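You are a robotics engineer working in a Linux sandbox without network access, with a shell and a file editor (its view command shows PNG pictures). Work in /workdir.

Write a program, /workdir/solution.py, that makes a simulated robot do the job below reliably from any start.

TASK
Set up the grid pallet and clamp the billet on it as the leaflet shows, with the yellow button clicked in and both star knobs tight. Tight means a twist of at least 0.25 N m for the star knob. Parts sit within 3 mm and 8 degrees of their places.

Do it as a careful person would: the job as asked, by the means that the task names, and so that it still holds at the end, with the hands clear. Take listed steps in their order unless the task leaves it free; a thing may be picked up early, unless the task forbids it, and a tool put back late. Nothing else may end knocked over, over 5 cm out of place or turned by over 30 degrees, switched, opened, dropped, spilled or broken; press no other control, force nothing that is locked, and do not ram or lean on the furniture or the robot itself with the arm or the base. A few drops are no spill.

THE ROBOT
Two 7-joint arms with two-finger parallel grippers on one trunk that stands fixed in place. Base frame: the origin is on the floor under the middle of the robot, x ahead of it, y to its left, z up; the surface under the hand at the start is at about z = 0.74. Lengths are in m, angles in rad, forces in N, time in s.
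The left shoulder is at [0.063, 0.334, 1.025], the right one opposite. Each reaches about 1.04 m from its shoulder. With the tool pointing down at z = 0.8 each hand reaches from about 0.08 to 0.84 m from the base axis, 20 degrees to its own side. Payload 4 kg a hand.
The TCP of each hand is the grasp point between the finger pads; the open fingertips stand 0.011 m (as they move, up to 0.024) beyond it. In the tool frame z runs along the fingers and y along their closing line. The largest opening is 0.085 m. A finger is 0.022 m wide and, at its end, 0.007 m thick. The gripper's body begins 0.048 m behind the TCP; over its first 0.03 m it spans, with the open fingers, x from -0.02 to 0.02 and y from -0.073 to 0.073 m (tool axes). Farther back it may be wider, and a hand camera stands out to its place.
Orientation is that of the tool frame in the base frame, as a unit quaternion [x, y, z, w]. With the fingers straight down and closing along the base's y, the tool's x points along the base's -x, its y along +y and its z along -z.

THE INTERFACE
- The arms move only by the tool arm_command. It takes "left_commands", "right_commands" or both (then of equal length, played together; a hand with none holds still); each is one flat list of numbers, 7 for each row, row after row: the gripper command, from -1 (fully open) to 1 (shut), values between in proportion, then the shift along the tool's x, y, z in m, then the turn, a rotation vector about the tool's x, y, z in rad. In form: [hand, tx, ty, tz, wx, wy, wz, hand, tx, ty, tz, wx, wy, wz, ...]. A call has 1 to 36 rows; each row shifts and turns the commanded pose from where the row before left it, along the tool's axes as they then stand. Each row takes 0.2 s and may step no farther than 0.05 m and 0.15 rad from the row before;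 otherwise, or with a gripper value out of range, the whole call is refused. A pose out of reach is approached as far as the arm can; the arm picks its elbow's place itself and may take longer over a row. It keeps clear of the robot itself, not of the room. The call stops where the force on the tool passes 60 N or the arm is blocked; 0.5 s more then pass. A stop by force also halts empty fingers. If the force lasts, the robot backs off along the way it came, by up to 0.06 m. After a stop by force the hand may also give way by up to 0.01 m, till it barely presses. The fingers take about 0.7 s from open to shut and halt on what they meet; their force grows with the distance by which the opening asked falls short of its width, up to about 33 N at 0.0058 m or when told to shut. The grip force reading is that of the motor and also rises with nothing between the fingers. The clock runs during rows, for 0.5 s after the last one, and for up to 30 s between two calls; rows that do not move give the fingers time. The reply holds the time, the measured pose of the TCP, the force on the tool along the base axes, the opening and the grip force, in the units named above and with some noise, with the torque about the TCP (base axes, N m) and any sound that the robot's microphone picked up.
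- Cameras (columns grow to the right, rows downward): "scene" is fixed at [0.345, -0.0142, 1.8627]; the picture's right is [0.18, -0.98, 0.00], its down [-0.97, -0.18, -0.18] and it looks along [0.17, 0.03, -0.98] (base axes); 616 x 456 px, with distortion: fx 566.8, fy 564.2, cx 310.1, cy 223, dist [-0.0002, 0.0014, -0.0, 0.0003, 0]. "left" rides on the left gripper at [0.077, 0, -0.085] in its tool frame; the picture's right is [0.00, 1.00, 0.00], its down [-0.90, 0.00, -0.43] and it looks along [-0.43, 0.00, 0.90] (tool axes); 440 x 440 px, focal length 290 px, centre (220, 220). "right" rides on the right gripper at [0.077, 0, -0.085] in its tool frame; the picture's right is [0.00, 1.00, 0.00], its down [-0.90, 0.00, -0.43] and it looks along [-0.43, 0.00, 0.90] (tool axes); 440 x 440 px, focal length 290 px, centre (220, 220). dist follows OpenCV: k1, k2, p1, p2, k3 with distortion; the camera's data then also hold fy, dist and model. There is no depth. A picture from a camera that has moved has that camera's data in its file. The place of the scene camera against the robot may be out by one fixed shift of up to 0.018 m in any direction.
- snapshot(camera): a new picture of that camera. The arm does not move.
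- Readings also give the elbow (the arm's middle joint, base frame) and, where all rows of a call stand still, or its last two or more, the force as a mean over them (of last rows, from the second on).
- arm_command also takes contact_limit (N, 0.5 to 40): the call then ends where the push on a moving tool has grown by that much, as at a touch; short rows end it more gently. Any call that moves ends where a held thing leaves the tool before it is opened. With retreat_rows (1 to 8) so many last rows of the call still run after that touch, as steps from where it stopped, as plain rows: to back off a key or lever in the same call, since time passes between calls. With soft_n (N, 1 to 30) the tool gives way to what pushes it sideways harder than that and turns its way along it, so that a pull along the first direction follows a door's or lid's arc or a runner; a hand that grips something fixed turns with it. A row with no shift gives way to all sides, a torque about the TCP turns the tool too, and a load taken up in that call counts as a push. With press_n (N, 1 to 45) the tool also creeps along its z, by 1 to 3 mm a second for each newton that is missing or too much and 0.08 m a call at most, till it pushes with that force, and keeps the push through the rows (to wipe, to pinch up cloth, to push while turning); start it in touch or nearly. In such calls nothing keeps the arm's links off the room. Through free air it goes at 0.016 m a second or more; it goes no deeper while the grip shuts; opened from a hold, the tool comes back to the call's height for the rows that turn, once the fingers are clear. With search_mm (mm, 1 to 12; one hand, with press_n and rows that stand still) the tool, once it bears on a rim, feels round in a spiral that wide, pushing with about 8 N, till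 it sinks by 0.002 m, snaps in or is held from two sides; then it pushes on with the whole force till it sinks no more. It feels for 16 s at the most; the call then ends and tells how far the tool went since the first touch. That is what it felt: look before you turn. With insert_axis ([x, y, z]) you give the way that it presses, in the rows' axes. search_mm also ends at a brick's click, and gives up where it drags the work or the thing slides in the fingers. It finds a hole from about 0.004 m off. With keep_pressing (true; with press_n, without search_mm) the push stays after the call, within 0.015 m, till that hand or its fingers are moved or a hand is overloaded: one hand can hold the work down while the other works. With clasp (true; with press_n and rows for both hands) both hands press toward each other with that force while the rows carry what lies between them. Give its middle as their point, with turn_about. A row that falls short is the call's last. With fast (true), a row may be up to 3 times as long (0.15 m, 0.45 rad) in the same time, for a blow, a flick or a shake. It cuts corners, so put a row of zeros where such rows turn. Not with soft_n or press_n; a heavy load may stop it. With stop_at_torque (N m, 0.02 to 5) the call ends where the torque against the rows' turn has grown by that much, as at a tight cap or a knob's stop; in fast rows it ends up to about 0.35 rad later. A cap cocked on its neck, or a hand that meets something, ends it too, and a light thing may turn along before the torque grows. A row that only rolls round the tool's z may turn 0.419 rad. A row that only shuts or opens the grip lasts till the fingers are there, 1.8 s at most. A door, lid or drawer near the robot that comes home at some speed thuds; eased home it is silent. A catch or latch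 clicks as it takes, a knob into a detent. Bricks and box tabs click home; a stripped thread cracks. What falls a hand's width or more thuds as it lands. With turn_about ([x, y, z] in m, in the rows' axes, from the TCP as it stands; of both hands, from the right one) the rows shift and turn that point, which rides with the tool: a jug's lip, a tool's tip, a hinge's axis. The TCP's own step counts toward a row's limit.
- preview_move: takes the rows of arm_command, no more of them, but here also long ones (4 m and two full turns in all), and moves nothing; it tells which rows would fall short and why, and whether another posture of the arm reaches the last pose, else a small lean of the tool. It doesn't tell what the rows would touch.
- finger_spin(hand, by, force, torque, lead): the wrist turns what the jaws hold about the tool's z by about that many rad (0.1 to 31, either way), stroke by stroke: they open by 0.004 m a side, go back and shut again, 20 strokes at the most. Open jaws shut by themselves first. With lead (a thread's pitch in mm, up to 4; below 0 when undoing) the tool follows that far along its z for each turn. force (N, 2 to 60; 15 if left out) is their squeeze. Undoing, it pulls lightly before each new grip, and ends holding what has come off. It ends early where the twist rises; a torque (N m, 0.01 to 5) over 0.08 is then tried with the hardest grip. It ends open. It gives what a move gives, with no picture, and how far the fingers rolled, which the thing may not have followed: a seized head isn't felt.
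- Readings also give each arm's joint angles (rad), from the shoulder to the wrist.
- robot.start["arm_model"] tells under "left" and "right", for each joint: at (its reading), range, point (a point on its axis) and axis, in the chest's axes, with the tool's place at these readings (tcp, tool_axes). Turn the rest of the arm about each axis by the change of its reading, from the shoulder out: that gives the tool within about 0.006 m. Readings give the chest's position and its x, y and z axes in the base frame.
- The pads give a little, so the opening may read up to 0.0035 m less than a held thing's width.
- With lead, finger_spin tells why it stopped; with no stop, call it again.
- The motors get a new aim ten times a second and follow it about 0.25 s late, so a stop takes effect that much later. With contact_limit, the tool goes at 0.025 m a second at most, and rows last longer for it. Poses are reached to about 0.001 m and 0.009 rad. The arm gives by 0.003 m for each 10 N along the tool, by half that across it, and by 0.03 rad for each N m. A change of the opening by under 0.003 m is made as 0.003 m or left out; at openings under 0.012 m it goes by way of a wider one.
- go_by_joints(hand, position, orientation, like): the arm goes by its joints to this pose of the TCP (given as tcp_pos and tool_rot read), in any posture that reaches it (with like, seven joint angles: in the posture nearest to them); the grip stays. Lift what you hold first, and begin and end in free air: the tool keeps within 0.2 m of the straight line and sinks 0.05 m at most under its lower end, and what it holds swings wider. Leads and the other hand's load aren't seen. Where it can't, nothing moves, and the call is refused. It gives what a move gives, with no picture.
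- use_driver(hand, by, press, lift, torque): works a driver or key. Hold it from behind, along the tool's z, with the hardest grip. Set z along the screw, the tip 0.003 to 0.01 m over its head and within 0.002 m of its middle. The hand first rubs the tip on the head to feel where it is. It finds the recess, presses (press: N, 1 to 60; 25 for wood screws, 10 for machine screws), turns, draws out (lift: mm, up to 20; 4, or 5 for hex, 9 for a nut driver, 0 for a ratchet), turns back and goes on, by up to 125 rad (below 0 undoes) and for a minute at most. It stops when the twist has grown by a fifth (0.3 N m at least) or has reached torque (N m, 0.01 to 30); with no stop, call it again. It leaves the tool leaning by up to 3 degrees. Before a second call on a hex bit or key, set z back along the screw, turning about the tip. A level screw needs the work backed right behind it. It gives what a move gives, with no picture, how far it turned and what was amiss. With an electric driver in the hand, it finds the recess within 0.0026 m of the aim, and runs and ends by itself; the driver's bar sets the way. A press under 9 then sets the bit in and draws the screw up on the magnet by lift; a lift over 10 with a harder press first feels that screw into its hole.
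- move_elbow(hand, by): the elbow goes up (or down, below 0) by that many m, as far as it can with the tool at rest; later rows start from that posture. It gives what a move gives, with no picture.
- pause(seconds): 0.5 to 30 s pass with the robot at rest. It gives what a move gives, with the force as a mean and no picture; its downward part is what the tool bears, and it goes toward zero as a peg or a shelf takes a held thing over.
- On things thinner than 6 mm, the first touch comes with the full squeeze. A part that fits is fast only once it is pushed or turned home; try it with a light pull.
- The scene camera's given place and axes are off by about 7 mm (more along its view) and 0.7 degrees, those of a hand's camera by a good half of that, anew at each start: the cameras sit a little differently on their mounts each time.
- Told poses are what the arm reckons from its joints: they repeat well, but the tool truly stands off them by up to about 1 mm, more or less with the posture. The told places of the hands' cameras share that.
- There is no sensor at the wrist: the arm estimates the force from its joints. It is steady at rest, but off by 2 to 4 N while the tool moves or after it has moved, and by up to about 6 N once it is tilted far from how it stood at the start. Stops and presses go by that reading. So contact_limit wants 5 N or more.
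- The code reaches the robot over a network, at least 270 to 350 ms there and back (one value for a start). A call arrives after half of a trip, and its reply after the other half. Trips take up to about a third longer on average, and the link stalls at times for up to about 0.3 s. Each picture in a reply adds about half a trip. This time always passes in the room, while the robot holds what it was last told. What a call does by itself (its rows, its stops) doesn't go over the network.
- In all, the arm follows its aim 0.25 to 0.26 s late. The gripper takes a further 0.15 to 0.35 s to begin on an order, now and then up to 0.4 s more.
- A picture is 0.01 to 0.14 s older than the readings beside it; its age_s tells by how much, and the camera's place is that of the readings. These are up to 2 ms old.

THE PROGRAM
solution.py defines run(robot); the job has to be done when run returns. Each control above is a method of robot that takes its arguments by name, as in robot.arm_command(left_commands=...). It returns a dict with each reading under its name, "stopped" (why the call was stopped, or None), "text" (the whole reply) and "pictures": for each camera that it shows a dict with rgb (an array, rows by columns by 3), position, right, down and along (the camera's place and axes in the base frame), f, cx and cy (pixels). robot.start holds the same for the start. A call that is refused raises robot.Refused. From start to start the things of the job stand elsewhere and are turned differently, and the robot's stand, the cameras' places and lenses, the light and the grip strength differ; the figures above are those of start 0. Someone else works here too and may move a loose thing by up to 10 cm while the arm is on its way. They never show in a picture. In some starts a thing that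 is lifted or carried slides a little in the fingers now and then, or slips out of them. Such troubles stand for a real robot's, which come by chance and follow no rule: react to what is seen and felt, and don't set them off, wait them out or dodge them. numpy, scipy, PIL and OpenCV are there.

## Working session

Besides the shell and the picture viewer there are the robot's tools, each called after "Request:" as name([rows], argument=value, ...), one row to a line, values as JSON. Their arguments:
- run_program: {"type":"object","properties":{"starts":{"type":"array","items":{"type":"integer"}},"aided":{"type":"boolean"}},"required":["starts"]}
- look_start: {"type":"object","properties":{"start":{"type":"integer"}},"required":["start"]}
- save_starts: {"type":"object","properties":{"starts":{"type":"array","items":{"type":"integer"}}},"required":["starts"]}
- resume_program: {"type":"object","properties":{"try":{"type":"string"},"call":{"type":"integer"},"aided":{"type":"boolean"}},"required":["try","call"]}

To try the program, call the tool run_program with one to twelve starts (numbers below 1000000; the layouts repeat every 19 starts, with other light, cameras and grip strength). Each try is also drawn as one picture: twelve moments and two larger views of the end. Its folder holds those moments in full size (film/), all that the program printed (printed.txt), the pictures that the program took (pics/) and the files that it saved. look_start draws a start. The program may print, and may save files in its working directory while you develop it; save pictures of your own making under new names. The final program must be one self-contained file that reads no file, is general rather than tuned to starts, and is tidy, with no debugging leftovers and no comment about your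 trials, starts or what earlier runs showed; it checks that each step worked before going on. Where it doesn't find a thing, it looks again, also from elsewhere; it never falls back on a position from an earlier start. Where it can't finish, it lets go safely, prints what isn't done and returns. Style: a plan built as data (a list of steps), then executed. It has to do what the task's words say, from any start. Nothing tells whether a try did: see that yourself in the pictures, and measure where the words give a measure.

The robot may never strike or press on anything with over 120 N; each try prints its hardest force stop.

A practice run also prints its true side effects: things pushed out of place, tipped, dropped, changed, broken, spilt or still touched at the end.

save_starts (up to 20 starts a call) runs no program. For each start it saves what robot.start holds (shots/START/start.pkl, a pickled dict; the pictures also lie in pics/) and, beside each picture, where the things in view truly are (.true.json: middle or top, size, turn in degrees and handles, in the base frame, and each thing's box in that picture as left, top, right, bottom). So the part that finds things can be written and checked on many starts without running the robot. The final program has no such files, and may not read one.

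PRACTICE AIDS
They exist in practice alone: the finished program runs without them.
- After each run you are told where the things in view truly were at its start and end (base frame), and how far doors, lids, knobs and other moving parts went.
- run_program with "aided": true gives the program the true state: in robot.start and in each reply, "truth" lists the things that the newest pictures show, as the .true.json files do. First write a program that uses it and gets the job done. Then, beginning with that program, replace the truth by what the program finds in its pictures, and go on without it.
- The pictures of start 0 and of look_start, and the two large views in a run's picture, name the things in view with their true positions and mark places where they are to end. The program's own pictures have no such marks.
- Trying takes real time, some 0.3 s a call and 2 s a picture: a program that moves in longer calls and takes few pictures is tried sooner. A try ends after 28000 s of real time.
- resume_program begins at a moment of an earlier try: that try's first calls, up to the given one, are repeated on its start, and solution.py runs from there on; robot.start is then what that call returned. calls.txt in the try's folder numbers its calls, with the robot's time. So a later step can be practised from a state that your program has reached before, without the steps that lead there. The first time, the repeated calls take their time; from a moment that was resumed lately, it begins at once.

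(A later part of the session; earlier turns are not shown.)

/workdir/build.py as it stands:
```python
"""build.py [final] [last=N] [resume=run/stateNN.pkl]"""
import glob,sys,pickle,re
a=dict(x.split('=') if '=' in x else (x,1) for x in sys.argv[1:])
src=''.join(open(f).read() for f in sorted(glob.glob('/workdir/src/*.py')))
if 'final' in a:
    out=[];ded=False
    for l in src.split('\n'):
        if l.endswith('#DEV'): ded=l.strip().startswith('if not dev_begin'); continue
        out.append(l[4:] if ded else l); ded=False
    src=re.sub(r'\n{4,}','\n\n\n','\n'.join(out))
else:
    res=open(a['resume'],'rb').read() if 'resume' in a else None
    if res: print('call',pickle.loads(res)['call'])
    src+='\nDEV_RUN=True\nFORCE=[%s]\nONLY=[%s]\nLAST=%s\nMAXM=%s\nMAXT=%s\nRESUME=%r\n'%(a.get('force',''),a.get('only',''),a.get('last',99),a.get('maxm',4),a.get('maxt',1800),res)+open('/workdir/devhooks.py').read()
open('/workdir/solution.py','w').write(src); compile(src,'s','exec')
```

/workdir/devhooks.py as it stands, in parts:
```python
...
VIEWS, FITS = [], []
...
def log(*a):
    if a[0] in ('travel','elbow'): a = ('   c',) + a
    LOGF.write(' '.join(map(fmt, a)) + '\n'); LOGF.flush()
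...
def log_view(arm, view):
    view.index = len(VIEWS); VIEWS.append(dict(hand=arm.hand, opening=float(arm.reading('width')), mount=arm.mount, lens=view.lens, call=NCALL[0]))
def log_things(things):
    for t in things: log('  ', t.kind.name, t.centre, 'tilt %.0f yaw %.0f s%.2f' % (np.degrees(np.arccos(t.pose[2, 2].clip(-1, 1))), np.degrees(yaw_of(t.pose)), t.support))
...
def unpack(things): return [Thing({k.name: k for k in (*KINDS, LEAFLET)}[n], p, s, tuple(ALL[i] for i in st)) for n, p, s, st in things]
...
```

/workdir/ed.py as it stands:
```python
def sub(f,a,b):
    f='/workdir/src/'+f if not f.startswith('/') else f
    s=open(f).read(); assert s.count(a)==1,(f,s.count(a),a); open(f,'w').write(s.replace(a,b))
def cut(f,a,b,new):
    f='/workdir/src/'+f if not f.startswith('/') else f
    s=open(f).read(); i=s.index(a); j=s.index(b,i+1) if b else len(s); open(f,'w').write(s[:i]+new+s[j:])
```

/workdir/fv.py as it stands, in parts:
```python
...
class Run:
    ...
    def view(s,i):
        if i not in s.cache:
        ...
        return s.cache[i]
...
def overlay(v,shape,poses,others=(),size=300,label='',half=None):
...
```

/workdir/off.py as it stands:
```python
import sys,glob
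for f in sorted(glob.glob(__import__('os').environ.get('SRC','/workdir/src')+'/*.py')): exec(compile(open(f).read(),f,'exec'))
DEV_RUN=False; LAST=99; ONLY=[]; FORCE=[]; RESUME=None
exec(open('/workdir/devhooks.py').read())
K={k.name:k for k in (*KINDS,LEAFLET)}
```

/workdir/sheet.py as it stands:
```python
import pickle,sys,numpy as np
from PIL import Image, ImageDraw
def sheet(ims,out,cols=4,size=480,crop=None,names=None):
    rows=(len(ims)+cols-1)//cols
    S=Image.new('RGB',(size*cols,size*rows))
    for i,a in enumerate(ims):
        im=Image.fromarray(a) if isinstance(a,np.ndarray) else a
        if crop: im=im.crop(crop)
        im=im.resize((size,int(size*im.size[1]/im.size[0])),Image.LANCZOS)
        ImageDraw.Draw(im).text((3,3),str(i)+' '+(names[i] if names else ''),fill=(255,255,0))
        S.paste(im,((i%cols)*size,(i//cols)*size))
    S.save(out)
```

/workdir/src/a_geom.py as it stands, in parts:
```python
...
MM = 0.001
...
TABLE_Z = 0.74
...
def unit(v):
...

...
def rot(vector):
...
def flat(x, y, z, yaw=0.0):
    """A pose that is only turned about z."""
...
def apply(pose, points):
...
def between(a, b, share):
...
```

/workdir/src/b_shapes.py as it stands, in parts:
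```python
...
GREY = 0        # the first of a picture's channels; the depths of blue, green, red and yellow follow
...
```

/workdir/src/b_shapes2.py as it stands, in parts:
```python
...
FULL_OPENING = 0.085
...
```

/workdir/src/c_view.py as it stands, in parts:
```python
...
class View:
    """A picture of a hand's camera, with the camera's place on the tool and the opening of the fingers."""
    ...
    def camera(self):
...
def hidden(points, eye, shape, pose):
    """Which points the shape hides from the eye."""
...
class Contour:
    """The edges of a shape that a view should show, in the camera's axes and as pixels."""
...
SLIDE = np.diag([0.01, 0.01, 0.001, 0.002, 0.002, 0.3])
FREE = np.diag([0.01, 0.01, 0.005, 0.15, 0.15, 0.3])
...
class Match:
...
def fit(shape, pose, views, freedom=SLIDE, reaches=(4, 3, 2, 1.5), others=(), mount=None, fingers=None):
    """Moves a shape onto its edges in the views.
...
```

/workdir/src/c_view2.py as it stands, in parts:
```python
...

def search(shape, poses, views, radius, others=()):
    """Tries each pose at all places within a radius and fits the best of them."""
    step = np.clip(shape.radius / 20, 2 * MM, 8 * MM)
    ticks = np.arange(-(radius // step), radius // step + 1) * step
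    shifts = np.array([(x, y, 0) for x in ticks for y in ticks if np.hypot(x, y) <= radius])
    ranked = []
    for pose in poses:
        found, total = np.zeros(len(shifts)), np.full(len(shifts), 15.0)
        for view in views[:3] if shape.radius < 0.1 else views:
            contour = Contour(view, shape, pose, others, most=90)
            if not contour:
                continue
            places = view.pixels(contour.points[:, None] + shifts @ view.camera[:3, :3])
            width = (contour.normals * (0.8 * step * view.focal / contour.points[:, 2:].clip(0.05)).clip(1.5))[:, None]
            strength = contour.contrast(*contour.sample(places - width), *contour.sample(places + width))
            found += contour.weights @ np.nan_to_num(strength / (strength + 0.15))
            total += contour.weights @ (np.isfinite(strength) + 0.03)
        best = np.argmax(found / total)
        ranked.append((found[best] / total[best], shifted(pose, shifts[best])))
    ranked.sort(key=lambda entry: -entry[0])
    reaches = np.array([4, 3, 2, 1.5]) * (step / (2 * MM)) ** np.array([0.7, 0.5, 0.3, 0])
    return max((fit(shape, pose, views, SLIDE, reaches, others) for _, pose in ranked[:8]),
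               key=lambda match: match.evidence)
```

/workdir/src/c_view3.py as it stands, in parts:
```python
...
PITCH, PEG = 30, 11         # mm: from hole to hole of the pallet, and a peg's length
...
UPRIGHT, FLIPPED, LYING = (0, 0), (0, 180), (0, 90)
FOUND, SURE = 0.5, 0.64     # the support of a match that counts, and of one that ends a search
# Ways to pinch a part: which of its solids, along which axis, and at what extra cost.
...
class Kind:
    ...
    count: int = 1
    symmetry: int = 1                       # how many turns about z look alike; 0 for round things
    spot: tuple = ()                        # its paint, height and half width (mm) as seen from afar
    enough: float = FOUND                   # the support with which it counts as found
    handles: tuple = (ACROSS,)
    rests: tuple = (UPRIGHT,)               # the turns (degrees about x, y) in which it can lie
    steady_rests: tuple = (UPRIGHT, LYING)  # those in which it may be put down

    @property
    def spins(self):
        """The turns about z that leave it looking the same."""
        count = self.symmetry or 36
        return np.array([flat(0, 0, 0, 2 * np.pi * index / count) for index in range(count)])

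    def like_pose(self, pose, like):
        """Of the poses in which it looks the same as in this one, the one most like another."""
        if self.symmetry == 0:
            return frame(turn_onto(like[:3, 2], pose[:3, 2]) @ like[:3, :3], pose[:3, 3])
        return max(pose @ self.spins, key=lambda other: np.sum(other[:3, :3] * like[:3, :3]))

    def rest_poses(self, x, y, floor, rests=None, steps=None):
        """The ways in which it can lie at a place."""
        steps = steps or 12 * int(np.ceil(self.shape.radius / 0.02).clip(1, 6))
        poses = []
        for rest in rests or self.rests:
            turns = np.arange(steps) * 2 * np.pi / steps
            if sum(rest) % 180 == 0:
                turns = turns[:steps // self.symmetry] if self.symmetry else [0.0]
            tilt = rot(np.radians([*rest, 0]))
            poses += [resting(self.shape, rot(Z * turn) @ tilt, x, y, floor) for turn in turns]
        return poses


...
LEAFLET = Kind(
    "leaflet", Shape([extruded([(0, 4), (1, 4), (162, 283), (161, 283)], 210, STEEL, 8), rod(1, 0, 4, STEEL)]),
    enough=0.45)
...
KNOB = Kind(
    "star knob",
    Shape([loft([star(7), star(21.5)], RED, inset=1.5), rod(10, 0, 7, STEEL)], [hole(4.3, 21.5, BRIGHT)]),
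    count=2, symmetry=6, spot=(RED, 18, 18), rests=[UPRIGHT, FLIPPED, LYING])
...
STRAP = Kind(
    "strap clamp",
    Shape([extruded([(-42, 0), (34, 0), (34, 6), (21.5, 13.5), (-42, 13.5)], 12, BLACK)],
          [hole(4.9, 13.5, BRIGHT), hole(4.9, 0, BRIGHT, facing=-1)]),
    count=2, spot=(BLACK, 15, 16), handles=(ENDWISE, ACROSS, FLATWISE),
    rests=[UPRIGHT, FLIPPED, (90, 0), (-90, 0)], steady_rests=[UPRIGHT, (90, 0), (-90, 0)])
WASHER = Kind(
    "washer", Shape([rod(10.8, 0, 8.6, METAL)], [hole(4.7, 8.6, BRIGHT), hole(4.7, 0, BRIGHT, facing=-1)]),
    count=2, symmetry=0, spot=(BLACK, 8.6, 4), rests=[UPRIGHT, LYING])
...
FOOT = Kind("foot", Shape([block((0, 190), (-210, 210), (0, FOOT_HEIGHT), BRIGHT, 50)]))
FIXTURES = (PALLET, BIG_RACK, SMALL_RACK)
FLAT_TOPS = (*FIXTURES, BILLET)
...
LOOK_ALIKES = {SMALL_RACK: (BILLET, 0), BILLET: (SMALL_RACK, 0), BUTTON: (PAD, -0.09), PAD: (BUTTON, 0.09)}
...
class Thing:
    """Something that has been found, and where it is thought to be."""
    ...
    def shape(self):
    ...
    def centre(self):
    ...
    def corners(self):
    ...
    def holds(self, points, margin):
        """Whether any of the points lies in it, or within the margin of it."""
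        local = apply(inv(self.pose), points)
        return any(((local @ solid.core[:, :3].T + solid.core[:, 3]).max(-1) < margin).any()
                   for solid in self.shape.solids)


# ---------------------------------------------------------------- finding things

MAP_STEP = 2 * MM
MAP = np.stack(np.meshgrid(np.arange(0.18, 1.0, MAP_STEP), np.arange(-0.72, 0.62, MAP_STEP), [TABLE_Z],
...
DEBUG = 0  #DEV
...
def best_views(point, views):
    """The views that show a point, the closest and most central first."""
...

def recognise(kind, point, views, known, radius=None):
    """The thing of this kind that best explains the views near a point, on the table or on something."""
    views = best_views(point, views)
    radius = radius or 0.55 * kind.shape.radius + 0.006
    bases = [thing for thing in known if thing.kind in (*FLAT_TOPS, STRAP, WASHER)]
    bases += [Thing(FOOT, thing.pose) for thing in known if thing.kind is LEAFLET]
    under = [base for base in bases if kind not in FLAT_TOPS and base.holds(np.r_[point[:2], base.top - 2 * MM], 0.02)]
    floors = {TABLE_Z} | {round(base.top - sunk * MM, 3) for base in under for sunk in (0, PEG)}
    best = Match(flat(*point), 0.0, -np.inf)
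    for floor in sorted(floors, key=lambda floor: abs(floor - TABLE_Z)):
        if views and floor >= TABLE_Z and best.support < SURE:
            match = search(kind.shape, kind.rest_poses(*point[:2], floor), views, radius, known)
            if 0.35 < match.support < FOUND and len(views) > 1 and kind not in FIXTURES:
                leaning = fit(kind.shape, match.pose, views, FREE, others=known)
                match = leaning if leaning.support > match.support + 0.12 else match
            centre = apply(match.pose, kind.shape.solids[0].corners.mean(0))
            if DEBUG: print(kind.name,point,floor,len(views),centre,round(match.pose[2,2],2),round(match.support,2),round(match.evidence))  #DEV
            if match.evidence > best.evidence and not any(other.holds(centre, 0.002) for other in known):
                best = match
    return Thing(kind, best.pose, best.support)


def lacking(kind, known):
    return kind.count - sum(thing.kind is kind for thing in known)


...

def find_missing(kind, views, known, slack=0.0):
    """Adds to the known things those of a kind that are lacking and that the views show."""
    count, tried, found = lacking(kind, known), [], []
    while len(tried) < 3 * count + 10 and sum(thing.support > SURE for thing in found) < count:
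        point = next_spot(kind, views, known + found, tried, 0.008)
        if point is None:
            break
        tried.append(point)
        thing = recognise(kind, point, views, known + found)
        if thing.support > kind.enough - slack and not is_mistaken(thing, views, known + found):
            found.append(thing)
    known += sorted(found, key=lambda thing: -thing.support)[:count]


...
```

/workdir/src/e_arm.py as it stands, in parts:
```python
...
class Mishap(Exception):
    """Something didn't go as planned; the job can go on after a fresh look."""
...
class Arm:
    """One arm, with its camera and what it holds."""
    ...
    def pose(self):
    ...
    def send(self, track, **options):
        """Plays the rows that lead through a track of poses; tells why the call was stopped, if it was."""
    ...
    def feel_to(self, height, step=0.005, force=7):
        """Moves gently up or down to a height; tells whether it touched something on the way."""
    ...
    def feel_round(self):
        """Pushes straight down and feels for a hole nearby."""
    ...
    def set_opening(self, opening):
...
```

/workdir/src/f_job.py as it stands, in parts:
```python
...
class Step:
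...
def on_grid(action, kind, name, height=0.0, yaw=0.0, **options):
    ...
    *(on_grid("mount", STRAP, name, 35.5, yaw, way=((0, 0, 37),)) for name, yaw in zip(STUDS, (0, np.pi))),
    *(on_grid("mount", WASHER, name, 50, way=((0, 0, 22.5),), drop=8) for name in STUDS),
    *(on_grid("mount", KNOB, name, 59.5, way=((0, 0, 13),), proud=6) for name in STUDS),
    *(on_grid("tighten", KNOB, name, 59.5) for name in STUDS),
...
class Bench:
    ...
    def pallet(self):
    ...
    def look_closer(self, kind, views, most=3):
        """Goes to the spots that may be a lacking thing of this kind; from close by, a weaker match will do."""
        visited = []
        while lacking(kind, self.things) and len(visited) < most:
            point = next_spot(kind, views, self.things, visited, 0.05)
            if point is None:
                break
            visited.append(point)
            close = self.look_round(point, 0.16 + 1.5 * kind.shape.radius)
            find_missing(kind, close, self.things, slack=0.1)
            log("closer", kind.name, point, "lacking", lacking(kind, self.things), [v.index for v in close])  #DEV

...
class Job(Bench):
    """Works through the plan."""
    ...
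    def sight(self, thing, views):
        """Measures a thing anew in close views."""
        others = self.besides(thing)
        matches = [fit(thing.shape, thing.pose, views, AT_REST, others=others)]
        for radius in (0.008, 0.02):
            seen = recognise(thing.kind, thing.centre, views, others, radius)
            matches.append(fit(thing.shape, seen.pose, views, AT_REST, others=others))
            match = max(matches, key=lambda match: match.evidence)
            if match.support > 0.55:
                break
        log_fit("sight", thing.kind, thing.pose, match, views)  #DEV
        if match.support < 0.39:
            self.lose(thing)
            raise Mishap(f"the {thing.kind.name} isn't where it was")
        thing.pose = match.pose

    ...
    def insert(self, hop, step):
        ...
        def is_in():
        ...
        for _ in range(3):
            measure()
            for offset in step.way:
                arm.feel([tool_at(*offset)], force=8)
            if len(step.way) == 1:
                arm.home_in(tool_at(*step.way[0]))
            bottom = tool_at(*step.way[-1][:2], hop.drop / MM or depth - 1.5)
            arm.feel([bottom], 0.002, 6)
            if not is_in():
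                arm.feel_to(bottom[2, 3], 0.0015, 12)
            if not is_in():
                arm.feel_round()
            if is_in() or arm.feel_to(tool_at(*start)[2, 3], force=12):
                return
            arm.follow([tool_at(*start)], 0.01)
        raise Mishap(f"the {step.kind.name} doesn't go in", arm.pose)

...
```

```bash
cd /workdir; export OMP_NUM_THREADS=1 OPENBLAS_NUM_THREADS=1; python3 - <<'E'
from ed import *
f='c_view3.py'
sub(f,'''    @property
    def spins(self):''','''    @property
    def least(self):
        """The support that will do in close views; edges of a colour mislead less than grey ones."""
        return 0.45 if self.spot[0].channel == GREY else 0.39

    @property
    def spins(self):''')
sub(f,'''def rest_poses(self, x, y, floor, rests=None, steps=None):''','''def rest_poses(self, x, y, floor, rests=None, steps=None, leans=LEVEL):''')
sub(f,'''        for rest in rests or self.rests:
''','''        for rest, lean in product(rests or self.rests, leans):
''')
sub(f,'''tilt = rot(np.radians([*rest, 0]))''','''tilt = rot(np.radians([*lean, 0])) @ rot(np.radians([*rest, 0]))''')
sub(f,'''FOUND, SURE = ''','''LEVEL, PROPPED = [(0, 0)], [(0, 24), (0, -24), (24, 0), (-24, 0)]       # how a thing leans from its rest
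FOUND, SURE = ''')
cut(f,'''        """Whether any of the points lies in it, or''','''

# ---------------------------------------------------------------- finding things''','''        """Whether any of the points lies in its body, or within the margin of it."""
        core = self.shape.solids[0].core
        return bool(((apply(inv(self.pose), points) @ core[:, :3].T + core[:, 3]).max(-1) < margin).any())
''')
cut(f,'def recognise(','def lacking(','''def floors_near(kind, point, known):
    """The heights on which a thing may lie near a point: the table's, then the tops and holes of other things."""
    bases = [thing for thing in known if thing.kind in (*FLAT_TOPS, STRAP, WASHER)]
    bases += [Thing(FOOT, thing.pose) for thing in known if thing.kind is LEAFLET]
    tops = [base.top for base in bases if kind not in FIXTURES and base.holds(np.r_[point[:2], base.top - 2 * MM], 0.02)]
    return sorted({TABLE_Z} | {max(TABLE_Z, round(top - sunk * MM, 3)) for top in tops for sunk in (0, PEG)})


def is_taken(kind, pose, views, known):
    """Whether a match lies within a known thing, or is one of its own kind seen a second time."""
    middle = apply(pose, kind.shape.solids[0].corners.mean(0))
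    eyes = [view.camera[:3, 3] for view in views]
    for other in known:
        in_line = [other.kind is kind and hidden(middle + [0.03 * unit(middle - eye)], eye, other.shape, other.pose)[0]
                   for eye in eyes]
        if other.holds(middle, 0.002) or np.mean(in_line) > 0.5:
            return True
    return False


def recognise(kind, point, views, known, radius=None):
    """The thing of this kind that best explains the views near a point: lying on something, or leaning on it."""
    views, floors = best_views(point, views), floors_near(kind, point, known)
    radius = radius or 0.55 * kind.shape.radius + 0.006
    best = Match(flat(*point), 0.0, -np.inf)
    for floor in floors:
        if views and best.support < SURE:
            match = search(kind.shape, kind.rest_poses(*point[:2], floor), views, radius, known)
            if 0.35 < match.support < FOUND and len(views) > 1 and kind not in FIXTURES:
                leaning = fit(kind.shape, match.pose, views, FREE, others=known)
                match = leaning if leaning.support > match.support + 0.12 else match
            if DEBUG: print(kind.name,point,floor,len(views),apply(match.pose,kind.shape.centre),round(match.pose[2,2],2),round(match.support,2),round(match.evidence))  #DEV
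            if match.evidence > best.evidence and not is_taken(kind, match.pose, views, known):
                best = match
    for floor in floors[:-1]:
        if len(views) > 1 and 0.25 < best.support < SURE:
            match = search(kind.shape, kind.rest_poses(*point[:2], floor, leans=PROPPED), views, radius, known, FREE)
            if DEBUG: print('  lean',floor,apply(match.pose,kind.shape.centre),match.pose[2,:3].round(2),round(match.support,2),round(match.evidence))  #DEV
            if match.support > max(best.support, kind.least) + 0.12 and not is_taken(kind, match.pose, views, known):
                best = match
    return Thing(kind, best.pose, best.support)


''')
sub(f,'def find_missing(kind, views, known, slack=0.0):','def find_missing(kind, views, known, enough=None):')
sub(f,'thing.support > kind.enough - slack and','thing.support > (enough or kind.enough) and')
sub('c_view2.py','def search(shape, poses, views, radius, others=()):','def search(shape, poses, views, radius, others=(), freedom=SLIDE):')
sub('c_view2.py','fit(shape, pose, views, SLIDE, reaches, others)','fit(shape, pose, views, freedom, reaches, others)')
f='f_job.py'
sub(f,'find_missing(kind, close, self.things, slack=0.1)','find_missing(kind, close, self.things, kind.least)')
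sub(f,'if match.support < 0.39:','if match.support < thing.kind.least:')
sub(f,'''            if not is_in():
                arm.feel_to(bottom[2, 3], 0.0015, 12)
            if not is_in():
                arm.feel_round()
''','''            if not is_in():
                arm.feel_round()
            if not is_in():
                arm.feel_to(bottom[2, 3], 0.0015, 12)
''')
E
cat > t1.py <<'E'
from fv import *
import off,time
off.DEBUG=1
R=Run('030_start12010')
def go(n,idx,kind,drop=None):
    things=unpack(R.F[n]['things'])
    if drop is not None: things=[t for t in things if not(t.kind is K[kind] and norm((t.centre-drop)[:2])<0.02)]
    print([t.centre for t in things if t.kind is K[kind]])
    T=time.time(); m=len(things); find_missing(K[kind],[R.view(i) for i in idx],things); log_things(things[m:]); print('%.1fs'%(time.time()-T))
go(115,[88,89,90],'strap clamp',np.array([.515,.113,0]))
go(115,[94,95,96],'strap clamp',np.array([.515,.113,0]))
go(123,[107,108,109],'strap clamp',np.array([.514,.066,0]))
go(149,[146,147,148],'washer',np.array([.572,-.013,0]))
E
python3 t1.py 2>&1 | cut -c1-150 | grep -v ' 0\.[012][0-9]* -*[0-9]*$'
```

```text
[array([0.81 , 0.154, 0.744])]
strap clamp [ 0.322 -0.02   0.755] 0.74 1 [ 0.314 -0.032  0.752] -0.0 0.32 -3
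strap clamp [0.51  0.082 0.755] 0.74 3 [0.509 0.059 0.748] -1.0 0.42 -10
strap clamp [0.518 0.052 0.755] 0.74 3 [0.509 0.059 0.748] -1.0 0.41 -10
strap clamp [0.518 0.052 0.755] 0.753 3 [0.514 0.057 0.76 ] 1.0 0.47 6
strap clamp [0.518 0.052 0.755] 0.764 3 [0.516 0.055 0.77 ] 1.0 0.45 -1
  lean 0.74 [0.513 0.06  0.764] [ 0.43  0.06 -0.9 ] 0.69 92
   strap clamp [0.513 0.06  0.764] tilt 154 yaw -74 s0.69
12.0s
[array([0.81 , 0.154, 0.744])]
strap clamp [0.51  0.084 0.755] 0.74 3 [0.514 0.063 0.748] 1.0 0.32 -50
strap clamp [ 0.688 -0.034  0.755] 0.74 1 [ 0.681 -0.061  0.752] -0.0 0.38 -3
strap clamp [0.52  0.042 0.755] 0.74 3 [0.515 0.06  0.748] -1.0 0.41 -13
strap clamp [0.52  0.042 0.755] 0.753 3 [0.515 0.06  0.759] 1.0 0.43 -12
strap clamp [0.52  0.042 0.755] 0.764 3 [0.514 0.065 0.771] -1.0 0.42 -18
  lean 0.74 [0.513 0.061 0.764] [ 0.44  0.06 -0.89] 0.56 59
  lean 0.753 [0.514 0.066 0.772] [0.32 0.04 0.95] 0.45 0
strap clamp [0.652 0.248 0.755] 0.76 1 [0.663 0.26  0.767] -1.0 0.3 -2
strap clamp [ 0.538 -0.034  0.755] 0.74 3 [ 0.54  -0.035  0.752] 0.0 0.44 0
strap clamp [ 0.538 -0.034  0.755] 0.753 3 [ 0.539 -0.037  0.76 ] 1.0 0.43 -1
strap clamp [ 0.538 -0.034  0.755] 0.764 3 [ 0.54  -0.038  0.776] -0.0 0.48 3
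strap clamp [ 0.538 -0.034  0.755] 0.799 3 [ 0.516 -0.052  0.805] 1.0 0.33 -33
  lean 0.74 [ 0.54  -0.035  0.754] [-0.   -0.91 -0.41] 0.3 -2
  lean 0.753 [ 0.541 -0.036  0.765] [ 0.04 -0.9  -0.42] 0.55 8
  lean 0.764 [ 0.54  -0.039  0.774] [ 0.03  0.42 -0.91] 0.53 7
strap clamp [ 0.574 -0.03   0.755] 0.753 2 [ 0.572 -0.031  0.765] -0.0 0.47 1
strap clamp [ 0.574 -0.03   0.755] 0.764 2 [ 0.585 -0.011  0.776] -0.0 0.32 -21
  lean 0.74 [ 0.574 -0.029  0.768] [ 0.47 -0.88 -0.01] 0.37 -4
strap clamp [0.6   0.25  0.755] 0.76 1 [0.605 0.273 0.772] -0.0 0.41 -1
79.0s
[array([ 0.573, -0.008,  0.806])]
strap clamp [0.51  0.084 0.755] 0.74 3 [0.514 0.06  0.748] 1.0 0.4 -18
strap clamp [ 0.688 -0.034  0.755] 0.74 1 [ 0.682 -0.061  0.752] 0.0 0.4 -2
strap clamp [0.52  0.042 0.755] 0.74 3 [0.515 0.06  0.748] -1.0 0.42 -12
strap clamp [0.52  0.042 0.755] 0.753 3 [0.515 0.059 0.759] 1.0 0.42 -14
strap clamp [0.52  0.042 0.755] 0.764 3 [0.514 0.066 0.771] -1.0 0.44 -7
  lean 0.74 [0.513 0.061 0.763] [ 0.44  0.03 -0.9 ] 0.6 76
  lean 0.753 [0.514 0.066 0.772] [0.32 0.03 0.95] 0.43 -9
strap clamp [0.534 0.054 0.755] 0.74 3 [0.524 0.064 0.747] 1.0 0.31 -28
strap clamp [0.534 0.054 0.755] 0.753 3 [0.514 0.059 0.76 ] 1.0 0.48 9
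strap clamp [0.534 0.054 0.755] 0.764 3 [0.514 0.066 0.77 ] -1.0 0.41 -18
strap clamp [0.534 0.054 0.755] 0.775 3 [0.514 0.067 0.779] -1.0 0.38 -37
strap clamp [ 0.568 -0.028  0.755] 0.74 2 [ 0.541 -0.032  0.752] -0.0 0.42 -1
strap clamp [ 0.568 -0.028  0.755] 0.753 2 [ 0.542 -0.034  0.76 ] -1.0 0.5 3
strap clamp [ 0.568 -0.028  0.755] 0.764 2 [ 0.541 -0.039  0.771] 1.0 0.47 2
strap clamp [ 0.568 -0.028  0.755] 0.788 2 [ 0.577 -0.008  0.795] -1.0 0.51 7
strap clamp [ 0.568 -0.028  0.755] 0.799 2 [ 0.571 -0.051  0.806] -1.0 0.46 1
strap clamp [ 0.568 -0.028  0.755] 0.802 2 [ 0.573 -0.007  0.807] -1.0 0.64 70
strap clamp [ 0.568 -0.028  0.755] 0.813 2 [ 0.566 -0.05   0.825] 0.0 0.37 -7
  lean 0.74 [ 0.566 -0.027  0.768] [ 0.46  0.89 -0.03] 0.48 2
  lean 0.753 [ 0.584 -0.009  0.776] [ 0.31 -0.06 -0.95] 0.53 6
  lean 0.764 [ 0.576 -0.021  0.778] [-0.04 -0.93 -0.36] 0.45 0
  lean 0.799 [ 0.55  -0.047  0.81 ] [-0.01  0.4  -0.92] 0.31 -5
  lean 0.802 [ 0.578 -0.04   0.828] [ 0.36 -0.93  0.02] 0.5 3
strap clamp [0.498 0.05  0.755] 0.74 3 [0.509 0.056 0.752] -0.0 0.48 7
strap clamp [0.498 0.05  0.755] 0.753 3 [0.514 0.059 0.76 ] 1.0 0.48 10
strap clamp [0.498 0.05  0.755] 0.764 3 [0.514 0.066 0.77 ] -1.0 0.4 -21
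strap clamp [0.498 0.05  0.755] 0.775 3 [0.514 0.067 0.78 ] -1.0 0.37 -46
strap clamp [0.6   0.25  0.755] 0.76 1 [0.599 0.273 0.772] 0.0 0.44 0
   strap clamp [0.513 0.061 0.763] tilt 154 yaw -75 s0.60
79.3s
[array([0.738, 0.208, 0.743])]
washer [0.744 0.22  0.749] 0.74 3 [0.738 0.209 0.744] 1.0 0.8 96
washer [0.744 0.22  0.749] 0.747 3 [0.736 0.211 0.75 ] 1.0 0.62 50
  lean 0.74 [0.666 0.25  0.75 ] [-0.92  0.    0.39] 0.38 -8
  lean 0.74 [0.665 0.188 0.75 ] [-0.93  0.   -0.36] 0.33 -14
  lean 0.74 [0.666 0.21  0.75 ] [-0.92 -0.   -0.39] 0.31 -16
washer [0.648 0.264 0.749] 0.74 3 [0.654 0.256 0.744] 1.0 0.37 -6
washer [0.648 0.264 0.749] 0.749 3 [0.654 0.253 0.754] 1.0 0.47 1
4.7s
```

```bash
cd /workdir; export OMP_NUM_THREADS=1 OPENBLAS_NUM_THREADS=1; python3 - <<'E'
from ed import *
f='c_view3.py'
cut(f,'def floors_near(','def recognise(','''def floors_near(kind, point, known):
    """The heights on which a thing may lie near a point: the table's, then the tops and holes of other things."""
    bases = [thing for thing in known if thing.kind in (*FLAT_TOPS, STRAP, WASHER)]
    bases += [Thing(FOOT, thing.pose) for thing in known if thing.kind is LEAFLET]
    reach, depths = max(0.02, 0.7 * kind.shape.radius), (0, kind.shape.corners[:, 2].min().clip(None, 0))
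    tops = [base.top for base in bases if kind not in FIXTURES and base.holds(np.r_[point[:2], base.top], reach)]
    return sorted({TABLE_Z} | {max(TABLE_Z, round(top + depth, 3)) for top, depth in product(tops, depths)})


def is_phantom(kind, pose, views, known):
    """Whether a match lies within known things, mostly behind them, or is one of them seen a second time."""
    middle, eyes = apply(pose, kind.shape.solids[0].corners.mean(0)), [view.camera[:3, 3] for view in views]
    twins = [other for other in known if other.kind in (kind, *LOOK_ALIKES.get(kind, ())[:1])]
    in_line = [any(hidden(middle + [0.03 * unit(middle - eye)], eye, twin.shape, twin.pose) for twin in twins)
               for eye in eyes]
    seen, whole = (sum(len(Contour(view, kind.shape, pose, others)) for view in views) for others in (known, ()))
    return any(other.holds(middle, 0.002) for other in known) or seen < 0.4 * whole or np.mean(in_line) > 0.5


''')
s=open('src/c_view3.py').read().replace('is_taken(','is_phantom('); open('src/c_view3.py','w').write(s)
sub('f_job.py','''    *(on_grid("mount", WASHER,''','''    Step("inspect", STRAP, "the studs"),
    *(on_grid("mount", WASHER,''')
sub('f_job.py','''    *(on_grid("mount", KNOB,''','''    Step("inspect", WASHER, "the studs"),
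    *(on_grid("mount", KNOB,''')
E
python3 t1.py 2>&1 | cut -c1-150 | grep -v ' 0\.[0123][0-9]* -*[0-9]*$'
cat >> devhooks.py <<'E'

# ---- practice only: open the fingers on the way, to rehearse finding dropped parts
if globals().get('DROP'):
    CHANCE = {'rest pad': .12, 'stop pin': .2, 'heel post': .3, 'button': .3, 'billet': .7, 'side jaw': .6, 'strap clamp': .55, 'washer': .4, 'star knob': .5}
    RNG = []; DROPPED = set(); ARMED = []
    _insert, _follow = Job.insert, Arm.follow
    def insert_dropping(job, hop, step):
        if not RNG: RNG.append(np.random.default_rng(int(abs(job.pallet.pose[:2, 3]).sum() * 1e7) + DROP))
        ARMED[:] = [1] if step not in DROPPED and RNG[0].random() < CHANCE[step.kind.name] else []
        DROPPED.add(step)
        return _insert(job, hop, step)
    def follow_dropping(arm, poses, *a, **k):
        if not ARMED: return _follow(arm, poses, *a, **k)
        ARMED.clear()
        d = np.array([norm((p - poses[-1])[:2, 3]) for p in poses]); want = RNG[0].uniform(0.015, max(0.03, min(d[0], 0.2)))
        n = int(np.argmax(d < want)); share = (d[n - 1] - want) / max(d[n - 1] - d[n], 1e-6) if n else 0
        _follow(arm, [*poses[:n], between(poses[max(n - 1, 0)], poses[n], float(np.clip(share, 0, 1)))])
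        log('DROP', arm.load.kind.name, arm.load.centre, '%.0f mm from the seat' % (want * 1000))
        load, arm.load = arm.load, None
        arm.set_opening(min(FULL_OPENING, arm.width + 0.012)); arm.send([arm.aim] * 3); arm.load = load; arm.set_opening(0)
        raise Mishap('it stayed in the fingers')
    Job.insert, Arm.follow = insert_dropping, follow_dropping
    _look = Arm.look
    def look_truth(arm):
        r = arm.robot.snapshot(camera=arm.hand)
        view = View(r['pictures'][arm.hand], arm.lens, arm.mount, arm.width); log_view(arm, view)
        VIEWS[-1]['truth'] = r.get('truth')
        return view
    Arm.look = look_truth
E
sed -i "s/src+='\\\\nDEV_RUN=True\\\\n/src+='\\\\nDROP='+a.get('drop','0')+'\\\\nDEV_RUN=True\\\\n/" build.py; grep -n DEV_RUN build.py
```

```text
[array([0.81 , 0.154, 0.744])]
strap clamp [0.51  0.082 0.755] 0.74 3 [0.509 0.059 0.748] -1.0 0.42 -10
strap clamp [0.518 0.052 0.755] 0.74 3 [0.509 0.059 0.748] -1.0 0.41 -10
strap clamp [0.518 0.052 0.755] 0.764 3 [0.516 0.055 0.77 ] 1.0 0.45 -1
  lean 0.74 [0.513 0.06  0.764] [ 0.43  0.06 -0.9 ] 0.69 92
   strap clamp [0.513 0.06  0.764] tilt 154 yaw -74 s0.69
10.6s
[array([0.81 , 0.154, 0.744])]
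strap clamp [0.52  0.042 0.755] 0.74 3 [0.515 0.06  0.748] -1.0 0.41 -13
strap clamp [0.52  0.042 0.755] 0.764 3 [0.514 0.065 0.771] -1.0 0.42 -18
  lean 0.74 [0.513 0.061 0.764] [ 0.44  0.06 -0.89] 0.56 59
strap clamp [ 0.538 -0.034  0.755] 0.74 3 [ 0.54  -0.035  0.752] 0.0 0.44 0
strap clamp [ 0.538 -0.034  0.755] 0.764 3 [ 0.54  -0.038  0.776] -0.0 0.48 3
  lean 0.764 [ 0.54  -0.039  0.774] [ 0.03  0.42 -0.91] 0.53 7
strap clamp [0.6   0.25  0.755] 0.76 1 [0.605 0.273 0.772] -0.0 0.41 -1
38.6s
[array([ 0.573, -0.008,  0.806])]
strap clamp [0.51  0.084 0.755] 0.74 3 [0.514 0.06  0.748] 1.0 0.4 -18
strap clamp [ 0.688 -0.034  0.755] 0.74 1 [ 0.682 -0.061  0.752] 0.0 0.4 -2
strap clamp [0.52  0.042 0.755] 0.74 3 [0.515 0.06  0.748] -1.0 0.42 -12
strap clamp [0.52  0.042 0.755] 0.764 3 [0.514 0.066 0.771] -1.0 0.44 -7
  lean 0.74 [0.513 0.061 0.763] [ 0.44  0.03 -0.9 ] 0.6 76
strap clamp [0.534 0.054 0.755] 0.764 3 [0.514 0.066 0.77 ] -1.0 0.41 -18
strap clamp [ 0.568 -0.028  0.755] 0.74 2 [ 0.541 -0.032  0.752] -0.0 0.42 -1
strap clamp [ 0.568 -0.028  0.755] 0.764 2 [ 0.541 -0.039  0.771] 1.0 0.47 2
strap clamp [ 0.568 -0.028  0.755] 0.799 2 [ 0.571 -0.051  0.806] -1.0 0.46 1
  lean 0.74 [ 0.566 -0.027  0.768] [ 0.46  0.89 -0.03] 0.48 2
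  lean 0.764 [ 0.576 -0.021  0.778] [-0.04 -0.93 -0.36] 0.45 0
strap clamp [0.498 0.05  0.755] 0.74 3 [0.509 0.056 0.752] -0.0 0.48 7
strap clamp [0.498 0.05  0.755] 0.764 3 [0.514 0.066 0.77 ] -1.0 0.4 -21
strap clamp [0.6   0.25  0.755] 0.76 1 [0.599 0.273 0.772] 0.0 0.44 0
   strap clamp [0.513 0.061 0.763] tilt 154 yaw -75 s0.60
46.2s
[array([0.738, 0.208, 0.743])]
washer [0.744 0.22  0.749] 0.74 3 [0.738 0.209 0.744] 1.0 0.8 96
washer [0.744 0.22  0.749] 0.747 3 [0.736 0.211 0.75 ] 1.0 0.62 50
3.3s
14:    src+='\nDROP='+a.get('drop','0')+'\nDEV_RUN=True\nFORCE=[%s]\nONLY=[%s]\nLAST=%s\nMAXM=%s\nMAXT=%s\nRESUME=%r\n'%(a.get('force',''),a.get('only',''),a.get('last',99),a.get('maxm',4),a.get('maxt',1800),res)+open('/workdir/devhooks.py').read()
```

```bash
cd /workdir; export OMP_NUM_THREADS=1 OPENBLAS_NUM_THREADS=1; cat > t2.py <<'E'
from fv import *
R=Run('030_start12010'); kind=K['strap clamp']
things=[t for t in unpack(R.F[115]['things']) if not(t.kind is kind and t.centre[0]<0.6)]
V=[R.view(i) for i in (88,89,90,94,95,96)]+R.views(R.F[123])
ims=[]
for rest in (UPRIGHT,FLIPPED):
    m=search(kind.shape,kind.rest_poses(.513,.06,TABLE_Z,[rest],leans=PROPPED),V[3:],0.01,things,FREE)
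    m=fit(kind.shape,m.pose,V,FREE,others=things)
    print(m.support,m.evidence,m.pose[2],apply(m.pose,kind.shape.corners)[:,2].min())
    ims+=[overlay(v,kind.shape,[m.pose],things,size=300) for v in V[3:]]
sheet(ims,'v/a.png',5,300)
E
python3 t2.py
```

```text
0.5310977934100323 110.27799248564753 [ 0.44  -0.089  0.893  0.76 ] 0.7399504119903221
0.6253566799685804 242.22328983494592 [ 0.43   0.101 -0.897  0.772] 0.7402052566585203
```

View /workdir/v/a.png

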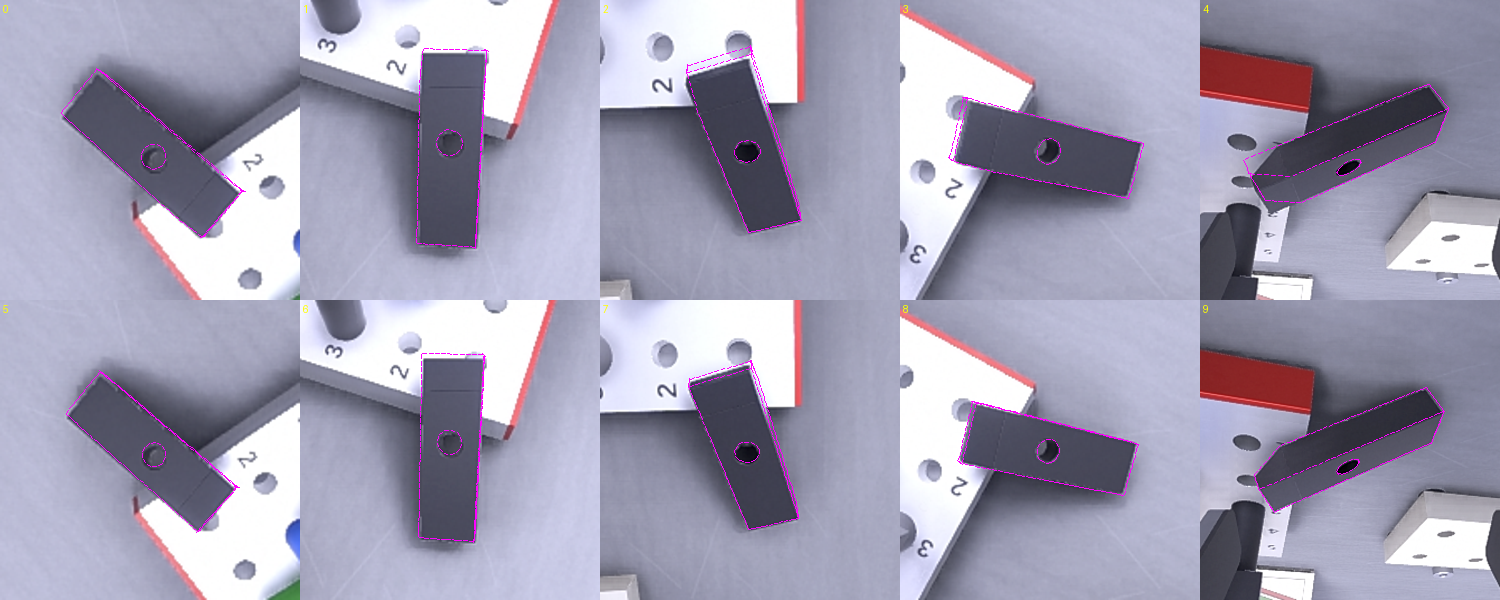

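```bash
cd /workdir; python3 build.py maxm=8 maxt=5400 drop=1
```

```text
(no output)
```

Request:
run_program(starts=[201,202,203,204], aided=true)

```text
start 201: the program ran to its end; ended at 2204 s after 802 calls; force stops 0; side effects: none; picture: runs/031_start201/film.png
truly, at the start (base frame, m): grid pallet middle [0.528, 0.02, 0.788], turned -90.0 degrees; rest pad middle [0.672, 0.122, 0.751], turned 116.0 degrees; rest pad middle [0.488, 0.198, 0.751], turned 117.0 degrees; rest pad middle [0.354, 0.46, 0.751], turned -52.0 degrees; rest pad middle [0.695, 0.353, 0.748], turned 106.0 degrees; stop pin middle [0.64, 0.076, 0.76], turned -116.0 degrees; stop pin middle [0.486, -0.152, 0.76], turned 70.0 degrees; stop pin middle [0.427, -0.203, 0.76], turned 159.0 degrees; heel post middle [0.467, 0.441, 0.764], turned 59.0 degrees; heel post middle [0.424, 0.235, 0.749], turned 164.0 degrees; aluminium billet middle [0.353, 0.088, 0.752], turned -22.0 degrees; side jaw middle [0.322, -0.062, 0.755], turned -88.0 degrees; strap clamp middle [0.431, 0.29, 0.747], turned 135.0 degrees; thick washer middle [0.499, 0.372, 0.744], turned 65.0 degrees; strap clamp middle [0.39, 0.199, 0.747], turned -25.0 degrees; thick washer middle [0.465, 0.21, 0.744], turned 163.0 degrees
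truly, at the end (base frame, m): grid pallet middle [0.528, 0.02, 0.788], turned -90.0 degrees; stop pin middle [0.5, 0.081, 0.775], turned 57.0 degrees; stop pin middle [0.561, 0.05, 0.775], turned 56.0 degrees; stop pin middle [0.56, -0.01, 0.775], turned 169.0 degrees; heel post middle [0.53, 0.11, 0.777], turned -160.0 degrees; heel post middle [0.53, -0.07, 0.777], turned -78.0 degrees; aluminium billet middle [0.524, 0.021, 0.789], turned 90.0 degrees; side jaw middle [0.476, 0.02, 0.773], turned -90.0 degrees; strap clamp middle [0.529, -0.044, 0.808], turned -90.0 degrees; thick washer middle [0.53, 0.081, 0.819], turned -26.0 degrees; strap clamp middle [0.531, 0.084, 0.808], turned 89.0 degrees; thick washer middle [0.529, -0.04, 0.819], turned -103.0 degrees; star knob middle [0.53, 0.08, 0.835], turned 127.0 degrees; star knob middle [0.53, -0.04, 0.835], turned 66.0 degrees; data button middle [0.59, -0.07, 0.767], turned 77.0 degrees; control desk middle [0.41, -0.82, 0.779], turned -96.0 degrees
mount the rest pad on E3: the rest pad slipped out of the fingers
mount the rest pad on E2: the rest pad slipped out of the fingers
mount the stop pin on B2: the stop pin slipped out of the fingers
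mount the heel post on G3: the heel post slipped out of the fingers
mount the heel post on G3: the heel post slipped out of the fingers
mount the side jaw on C1 and E1: the side jaw slipped out of the fingers
mount the side jaw on C1 and E1: the side jaw doesn't sit right
mount the side jaw on C1 and E1: the side jaw lies otherwise than it seemed
mount the strap clamp on F3: the strap clamp slipped out of the fingers
mount the star knob on B3: the star knob slipped out of the fingers
mount the star knob on F3: the star knob slipped out of the fingers

start 202: the program ran to its end; ended at 1809 s after 662 calls; force stops 0; side effects: none; picture: runs/031_start202/film.png
truly, at the start (base frame, m): grid pallet middle [0.601, -0.121, 0.788], turned -89.0 degrees; rest pad middle [0.739, -0.118, 0.751], turned 124.0 degrees; rest pad middle [0.562, 0.226, 0.751], turned 83.0 degrees; rest pad middle [0.633, 0.281, 0.751], turned 139.0 degrees; rest pad middle [0.445, 0.17, 0.751], turned 125.0 degrees; stop pin middle [0.535, -0.522, 0.76], turned -55.0 degrees; stop pin middle [0.67, -0.531, 0.76], turned 104.0 degrees; stop pin middle [0.55, -0.391, 0.76], turned -75.0 degrees; heel post middle [0.482, -0.043, 0.764], turned -38.0 degrees; heel post middle [0.778, 0.055, 0.764], turned -33.0 degrees; aluminium billet middle [0.441, -0.185, 0.752], turned -142.0 degrees; side jaw middle [0.424, -0.433, 0.755], turned -86.0 degrees; strap clamp middle [0.446, 0.031, 0.747], turned -123.0 degrees; thick washer middle [0.724, 0.006, 0.744], turned 64.0 degrees; strap clamp middle [0.522, 0.061, 0.747], turned 77.0 degrees; thick washer middle [0.419, -0.069, 0.744], turned 145.0 degrees
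truly, at the end (base frame, m): grid pallet middle [0.601, -0.121, 0.788], turned -89.0 degrees; stop pin middle [0.633, -0.152, 0.775], turned 22.0 degrees; stop pin middle [0.572, -0.061, 0.775], turned 12.0 degrees; stop pin middle [0.632, -0.092, 0.775], turned -127.0 degrees; heel post middle [0.602, -0.032, 0.778], turned 79.0 degrees; heel post middle [0.603, -0.212, 0.778], turned 0.0 degrees; aluminium billet middle [0.596, -0.12, 0.789], turned -90.0 degrees; side jaw middle [0.549, -0.122, 0.773], turned -89.0 degrees; strap clamp middle [0.602, -0.058, 0.808], turned 91.0 degrees; thick washer middle [0.603, -0.181, 0.819], turned 175.0 degrees; strap clamp middle [0.603, -0.186, 0.808], turned -90.0 degrees; thick washer middle [0.602, -0.061, 0.819], turned 136.0 degrees; star knob middle [0.602, -0.061, 0.835], turned 105.0 degrees; star knob middle [0.603, -0.181, 0.835], turned 157.0 degrees; data button middle [0.663, -0.211, 0.767], turned -76.0 degrees; jaw holder middle [0.481, -0.43, 0.751], turned -89.0 degrees
mount the stop pin on C4: the stop pin slipped out of the fingers
mount the heel post on G3: the heel post slipped out of the fingers
mount the billet on the pads: the billet slipped out of the fingers
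mount the strap clamp on B3: the strap clamp slipped out of the fingers
mount the washer on F3: the washer slipped out of the fingers
mount the washer on F3: the washer slipped out of the fingers
mount the star knob on F3: the star knob slipped out of the fingers

start 203: the program ran to its end; ended at 2138 s after 1089 calls; force stops 0; side effects: none; picture: runs/031_start203/film.png
truly, at the start (base frame, m): grid pallet middle [0.562, -0.052, 0.788], turned -95.0 degrees; rest pad middle [0.684, 0.072, 0.751], turned -32.0 degrees; rest pad middle [0.558, 0.272, 0.751], turned -178.0 degrees; rest pad middle [0.361, 0.04, 0.751], turned -135.0 degrees; rest pad middle [0.566, 0.107, 0.751], turned 38.0 degrees; stop pin middle [0.587, -0.23, 0.76], turned 163.0 degrees; stop pin middle [0.708, -0.458, 0.76], turned 178.0 degrees; stop pin middle [0.722, -0.3, 0.76], turned -77.0 degrees; heel post middle [0.675, 0.183, 0.764], turned 94.0 degrees; heel post middle [0.559, 0.231, 0.764], turned 167.0 degrees; aluminium billet middle [0.404, -0.238, 0.752], turned -152.0 degrees; side jaw middle [0.476, -0.438, 0.755], turned -111.0 degrees; strap clamp middle [0.384, 0.173, 0.747], turned 62.0 degrees; thick washer middle [0.711, 0.114, 0.744], turned 79.0 degrees; strap clamp middle [0.499, 0.284, 0.747], turned 96.0 degrees; thick washer middle [0.621, 0.299, 0.744], turned 113.0 degrees
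truly, at the end (base frame, m): grid pallet middle [0.561, -0.052, 0.788], turned -95.0 degrees; rest pad middle [0.53, -0.079, 0.766], turned 141.0 degrees; stop pin middle [0.538, 0.011, 0.775], turned -151.0 degrees; stop pin middle [0.596, -0.025, 0.775], turned 141.0 degrees; heel post middle [0.556, -0.142, 0.778], turned 71.0 degrees; heel post middle [0.571, 0.038, 0.778], turned 52.0 degrees; aluminium billet middle [0.557, -0.051, 0.791], turned 87.0 degrees; side jaw middle [0.509, -0.048, 0.773], turned -95.0 degrees; strap clamp middle [0.384, 0.173, 0.747], turned 62.0 degrees; thick washer middle [0.711, 0.114, 0.744], turned 79.0 degrees; strap clamp middle [0.499, 0.284, 0.747], turned 96.0 degrees; thick washer middle [0.621, 0.299, 0.744], turned 113.0 degrees; star knob middle [0.64, -0.21, 0.751], turned -18.0 degrees; star knob middle [0.725, -0.355, 0.751], turned 37.0 degrees; data button middle [0.615, -0.147, 0.767], turned -54.0 degrees; jaw holder middle [0.41, -0.365, 0.751], turned -77.0 degrees
mount the rest pad on E2: the rest pad isn't where it was
mount the heel post on G3: the heel post slipped out of the fingers
mount the billet on the pads: the billet slipped out of the fingers
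mount the side jaw on C1 and E1: the side jaw slipped out of the fingers
a stop pin has left its seat
mount the stop pin on E4: the stop pin met something on its way down
mount the stop pin on E4: the stop pin isn't where it was
mount the stop pin on E4: no stop pin is to be seen
mount the stop pin on E4: no stop pin is to be seen
mount the stop pin on E4: no stop pin is to be seen
mount the stop pin on E4: no stop pin is to be seen
mount the stop pin on E4: no stop pin is to be seen
mount the stop pin on E4: no stop pin is to be seen
not done: mount the stop pin on E4
not done: inspect the billet on the pads
not done: mount the strap clamp on B3
not done: mount the strap clamp on F3
not done: inspect the strap clamp on the studs
not done: mount the washer on B3
not done: mount the washer on F3
not done: inspect the washer on the studs
not done: mount the star knob on B3
not done: mount the star knob on F3
not done: tighten the star knob on B3
not done: tighten the star knob on F3

start 204: the program ran to its end; ended at 1831 s after 659 calls; force stops 0; side effects: none; picture: runs/031_start204/film.png
truly, at the start (base frame, m): grid pallet middle [0.586, -0.162, 0.788], turned -85.0 degrees; rest pad middle [0.465, 0.143, 0.751], turned 104.0 degrees; rest pad middle [0.365, 0.017, 0.751], turned -128.0 degrees; rest pad middle [0.345, -0.019, 0.751], turned 82.0 degrees; rest pad middle [0.704, 0.3, 0.751], turned 161.0 degrees; stop pin middle [0.328, -0.323, 0.76], turned -150.0 degrees; stop pin middle [0.695, -0.517, 0.76], turned -70.0 degrees; stop pin middle [0.659, -0.539, 0.76], turned -8.0 degrees; heel post middle [0.678, 0.012, 0.764], turned -93.0 degrees; heel post middle [0.646, 0.275, 0.764], turned 170.0 degrees; aluminium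 billet middle [0.401, -0.099, 0.752], turned 82.0 degrees; side jaw middle [0.373, -0.238, 0.755], turned 54.0 degrees; strap clamp middle [0.508, 0.07, 0.747], turned -124.0 degrees; thick washer middle [0.693, 0.274, 0.744], turned -52.0 degrees; strap clamp middle [0.4, 0.266, 0.747], turned 64.0 degrees; thick washer middle [0.402, 0.016, 0.744], turned 123.0 degrees
truly, at the end (base frame, m): grid pallet middle [0.586, -0.162, 0.788], turned -85.0 degrees; stop pin middle [0.621, -0.189, 0.775], turned -134.0 degrees; stop pin middle [0.616, -0.13, 0.775], turned -51.0 degrees; stop pin middle [0.552, -0.105, 0.775], turned 92.0 degrees; aluminium billet middle [0.581, -0.162, 0.789], turned -85.0 degrees; side jaw middle [0.534, -0.167, 0.773], turned -85.0 degrees; strap clamp middle [0.583, -0.097, 0.808], turned 96.0 degrees; thick washer middle [0.593, -0.221, 0.819], turned -128.0 degrees; strap clamp middle [0.592, -0.226, 0.808], turned -86.0 degrees; thick washer middle [0.582, -0.102, 0.819], turned -92.0 degrees; star knob middle [0.593, -0.222, 0.835], turned -11.0 degrees; star knob middle [0.582, -0.102, 0.835], turned -4.0 degrees; data button middle [0.656, -0.246, 0.767], turned -63.0 degrees; jaw holder middle [0.43, -0.43, 0.751], turned -90.0 degrees; pin holder middle [0.62, -0.4, 0.751], turned -90.0 degrees
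mount the rest pad on C2: the rest pad slipped out of the fingers
mount the heel post on G3: the heel post slipped out of the fingers
mount the button on G5: the button slipped out of the fingers
mount the billet on the pads: the billet slipped out of the fingers
mount the billet on the pads: the billet slipped out of the fingers
mount the side jaw on C1 and E1: the side jaw slipped out of the fingers
mount the star knob on B3: the star knob slipped out of the fingers
```

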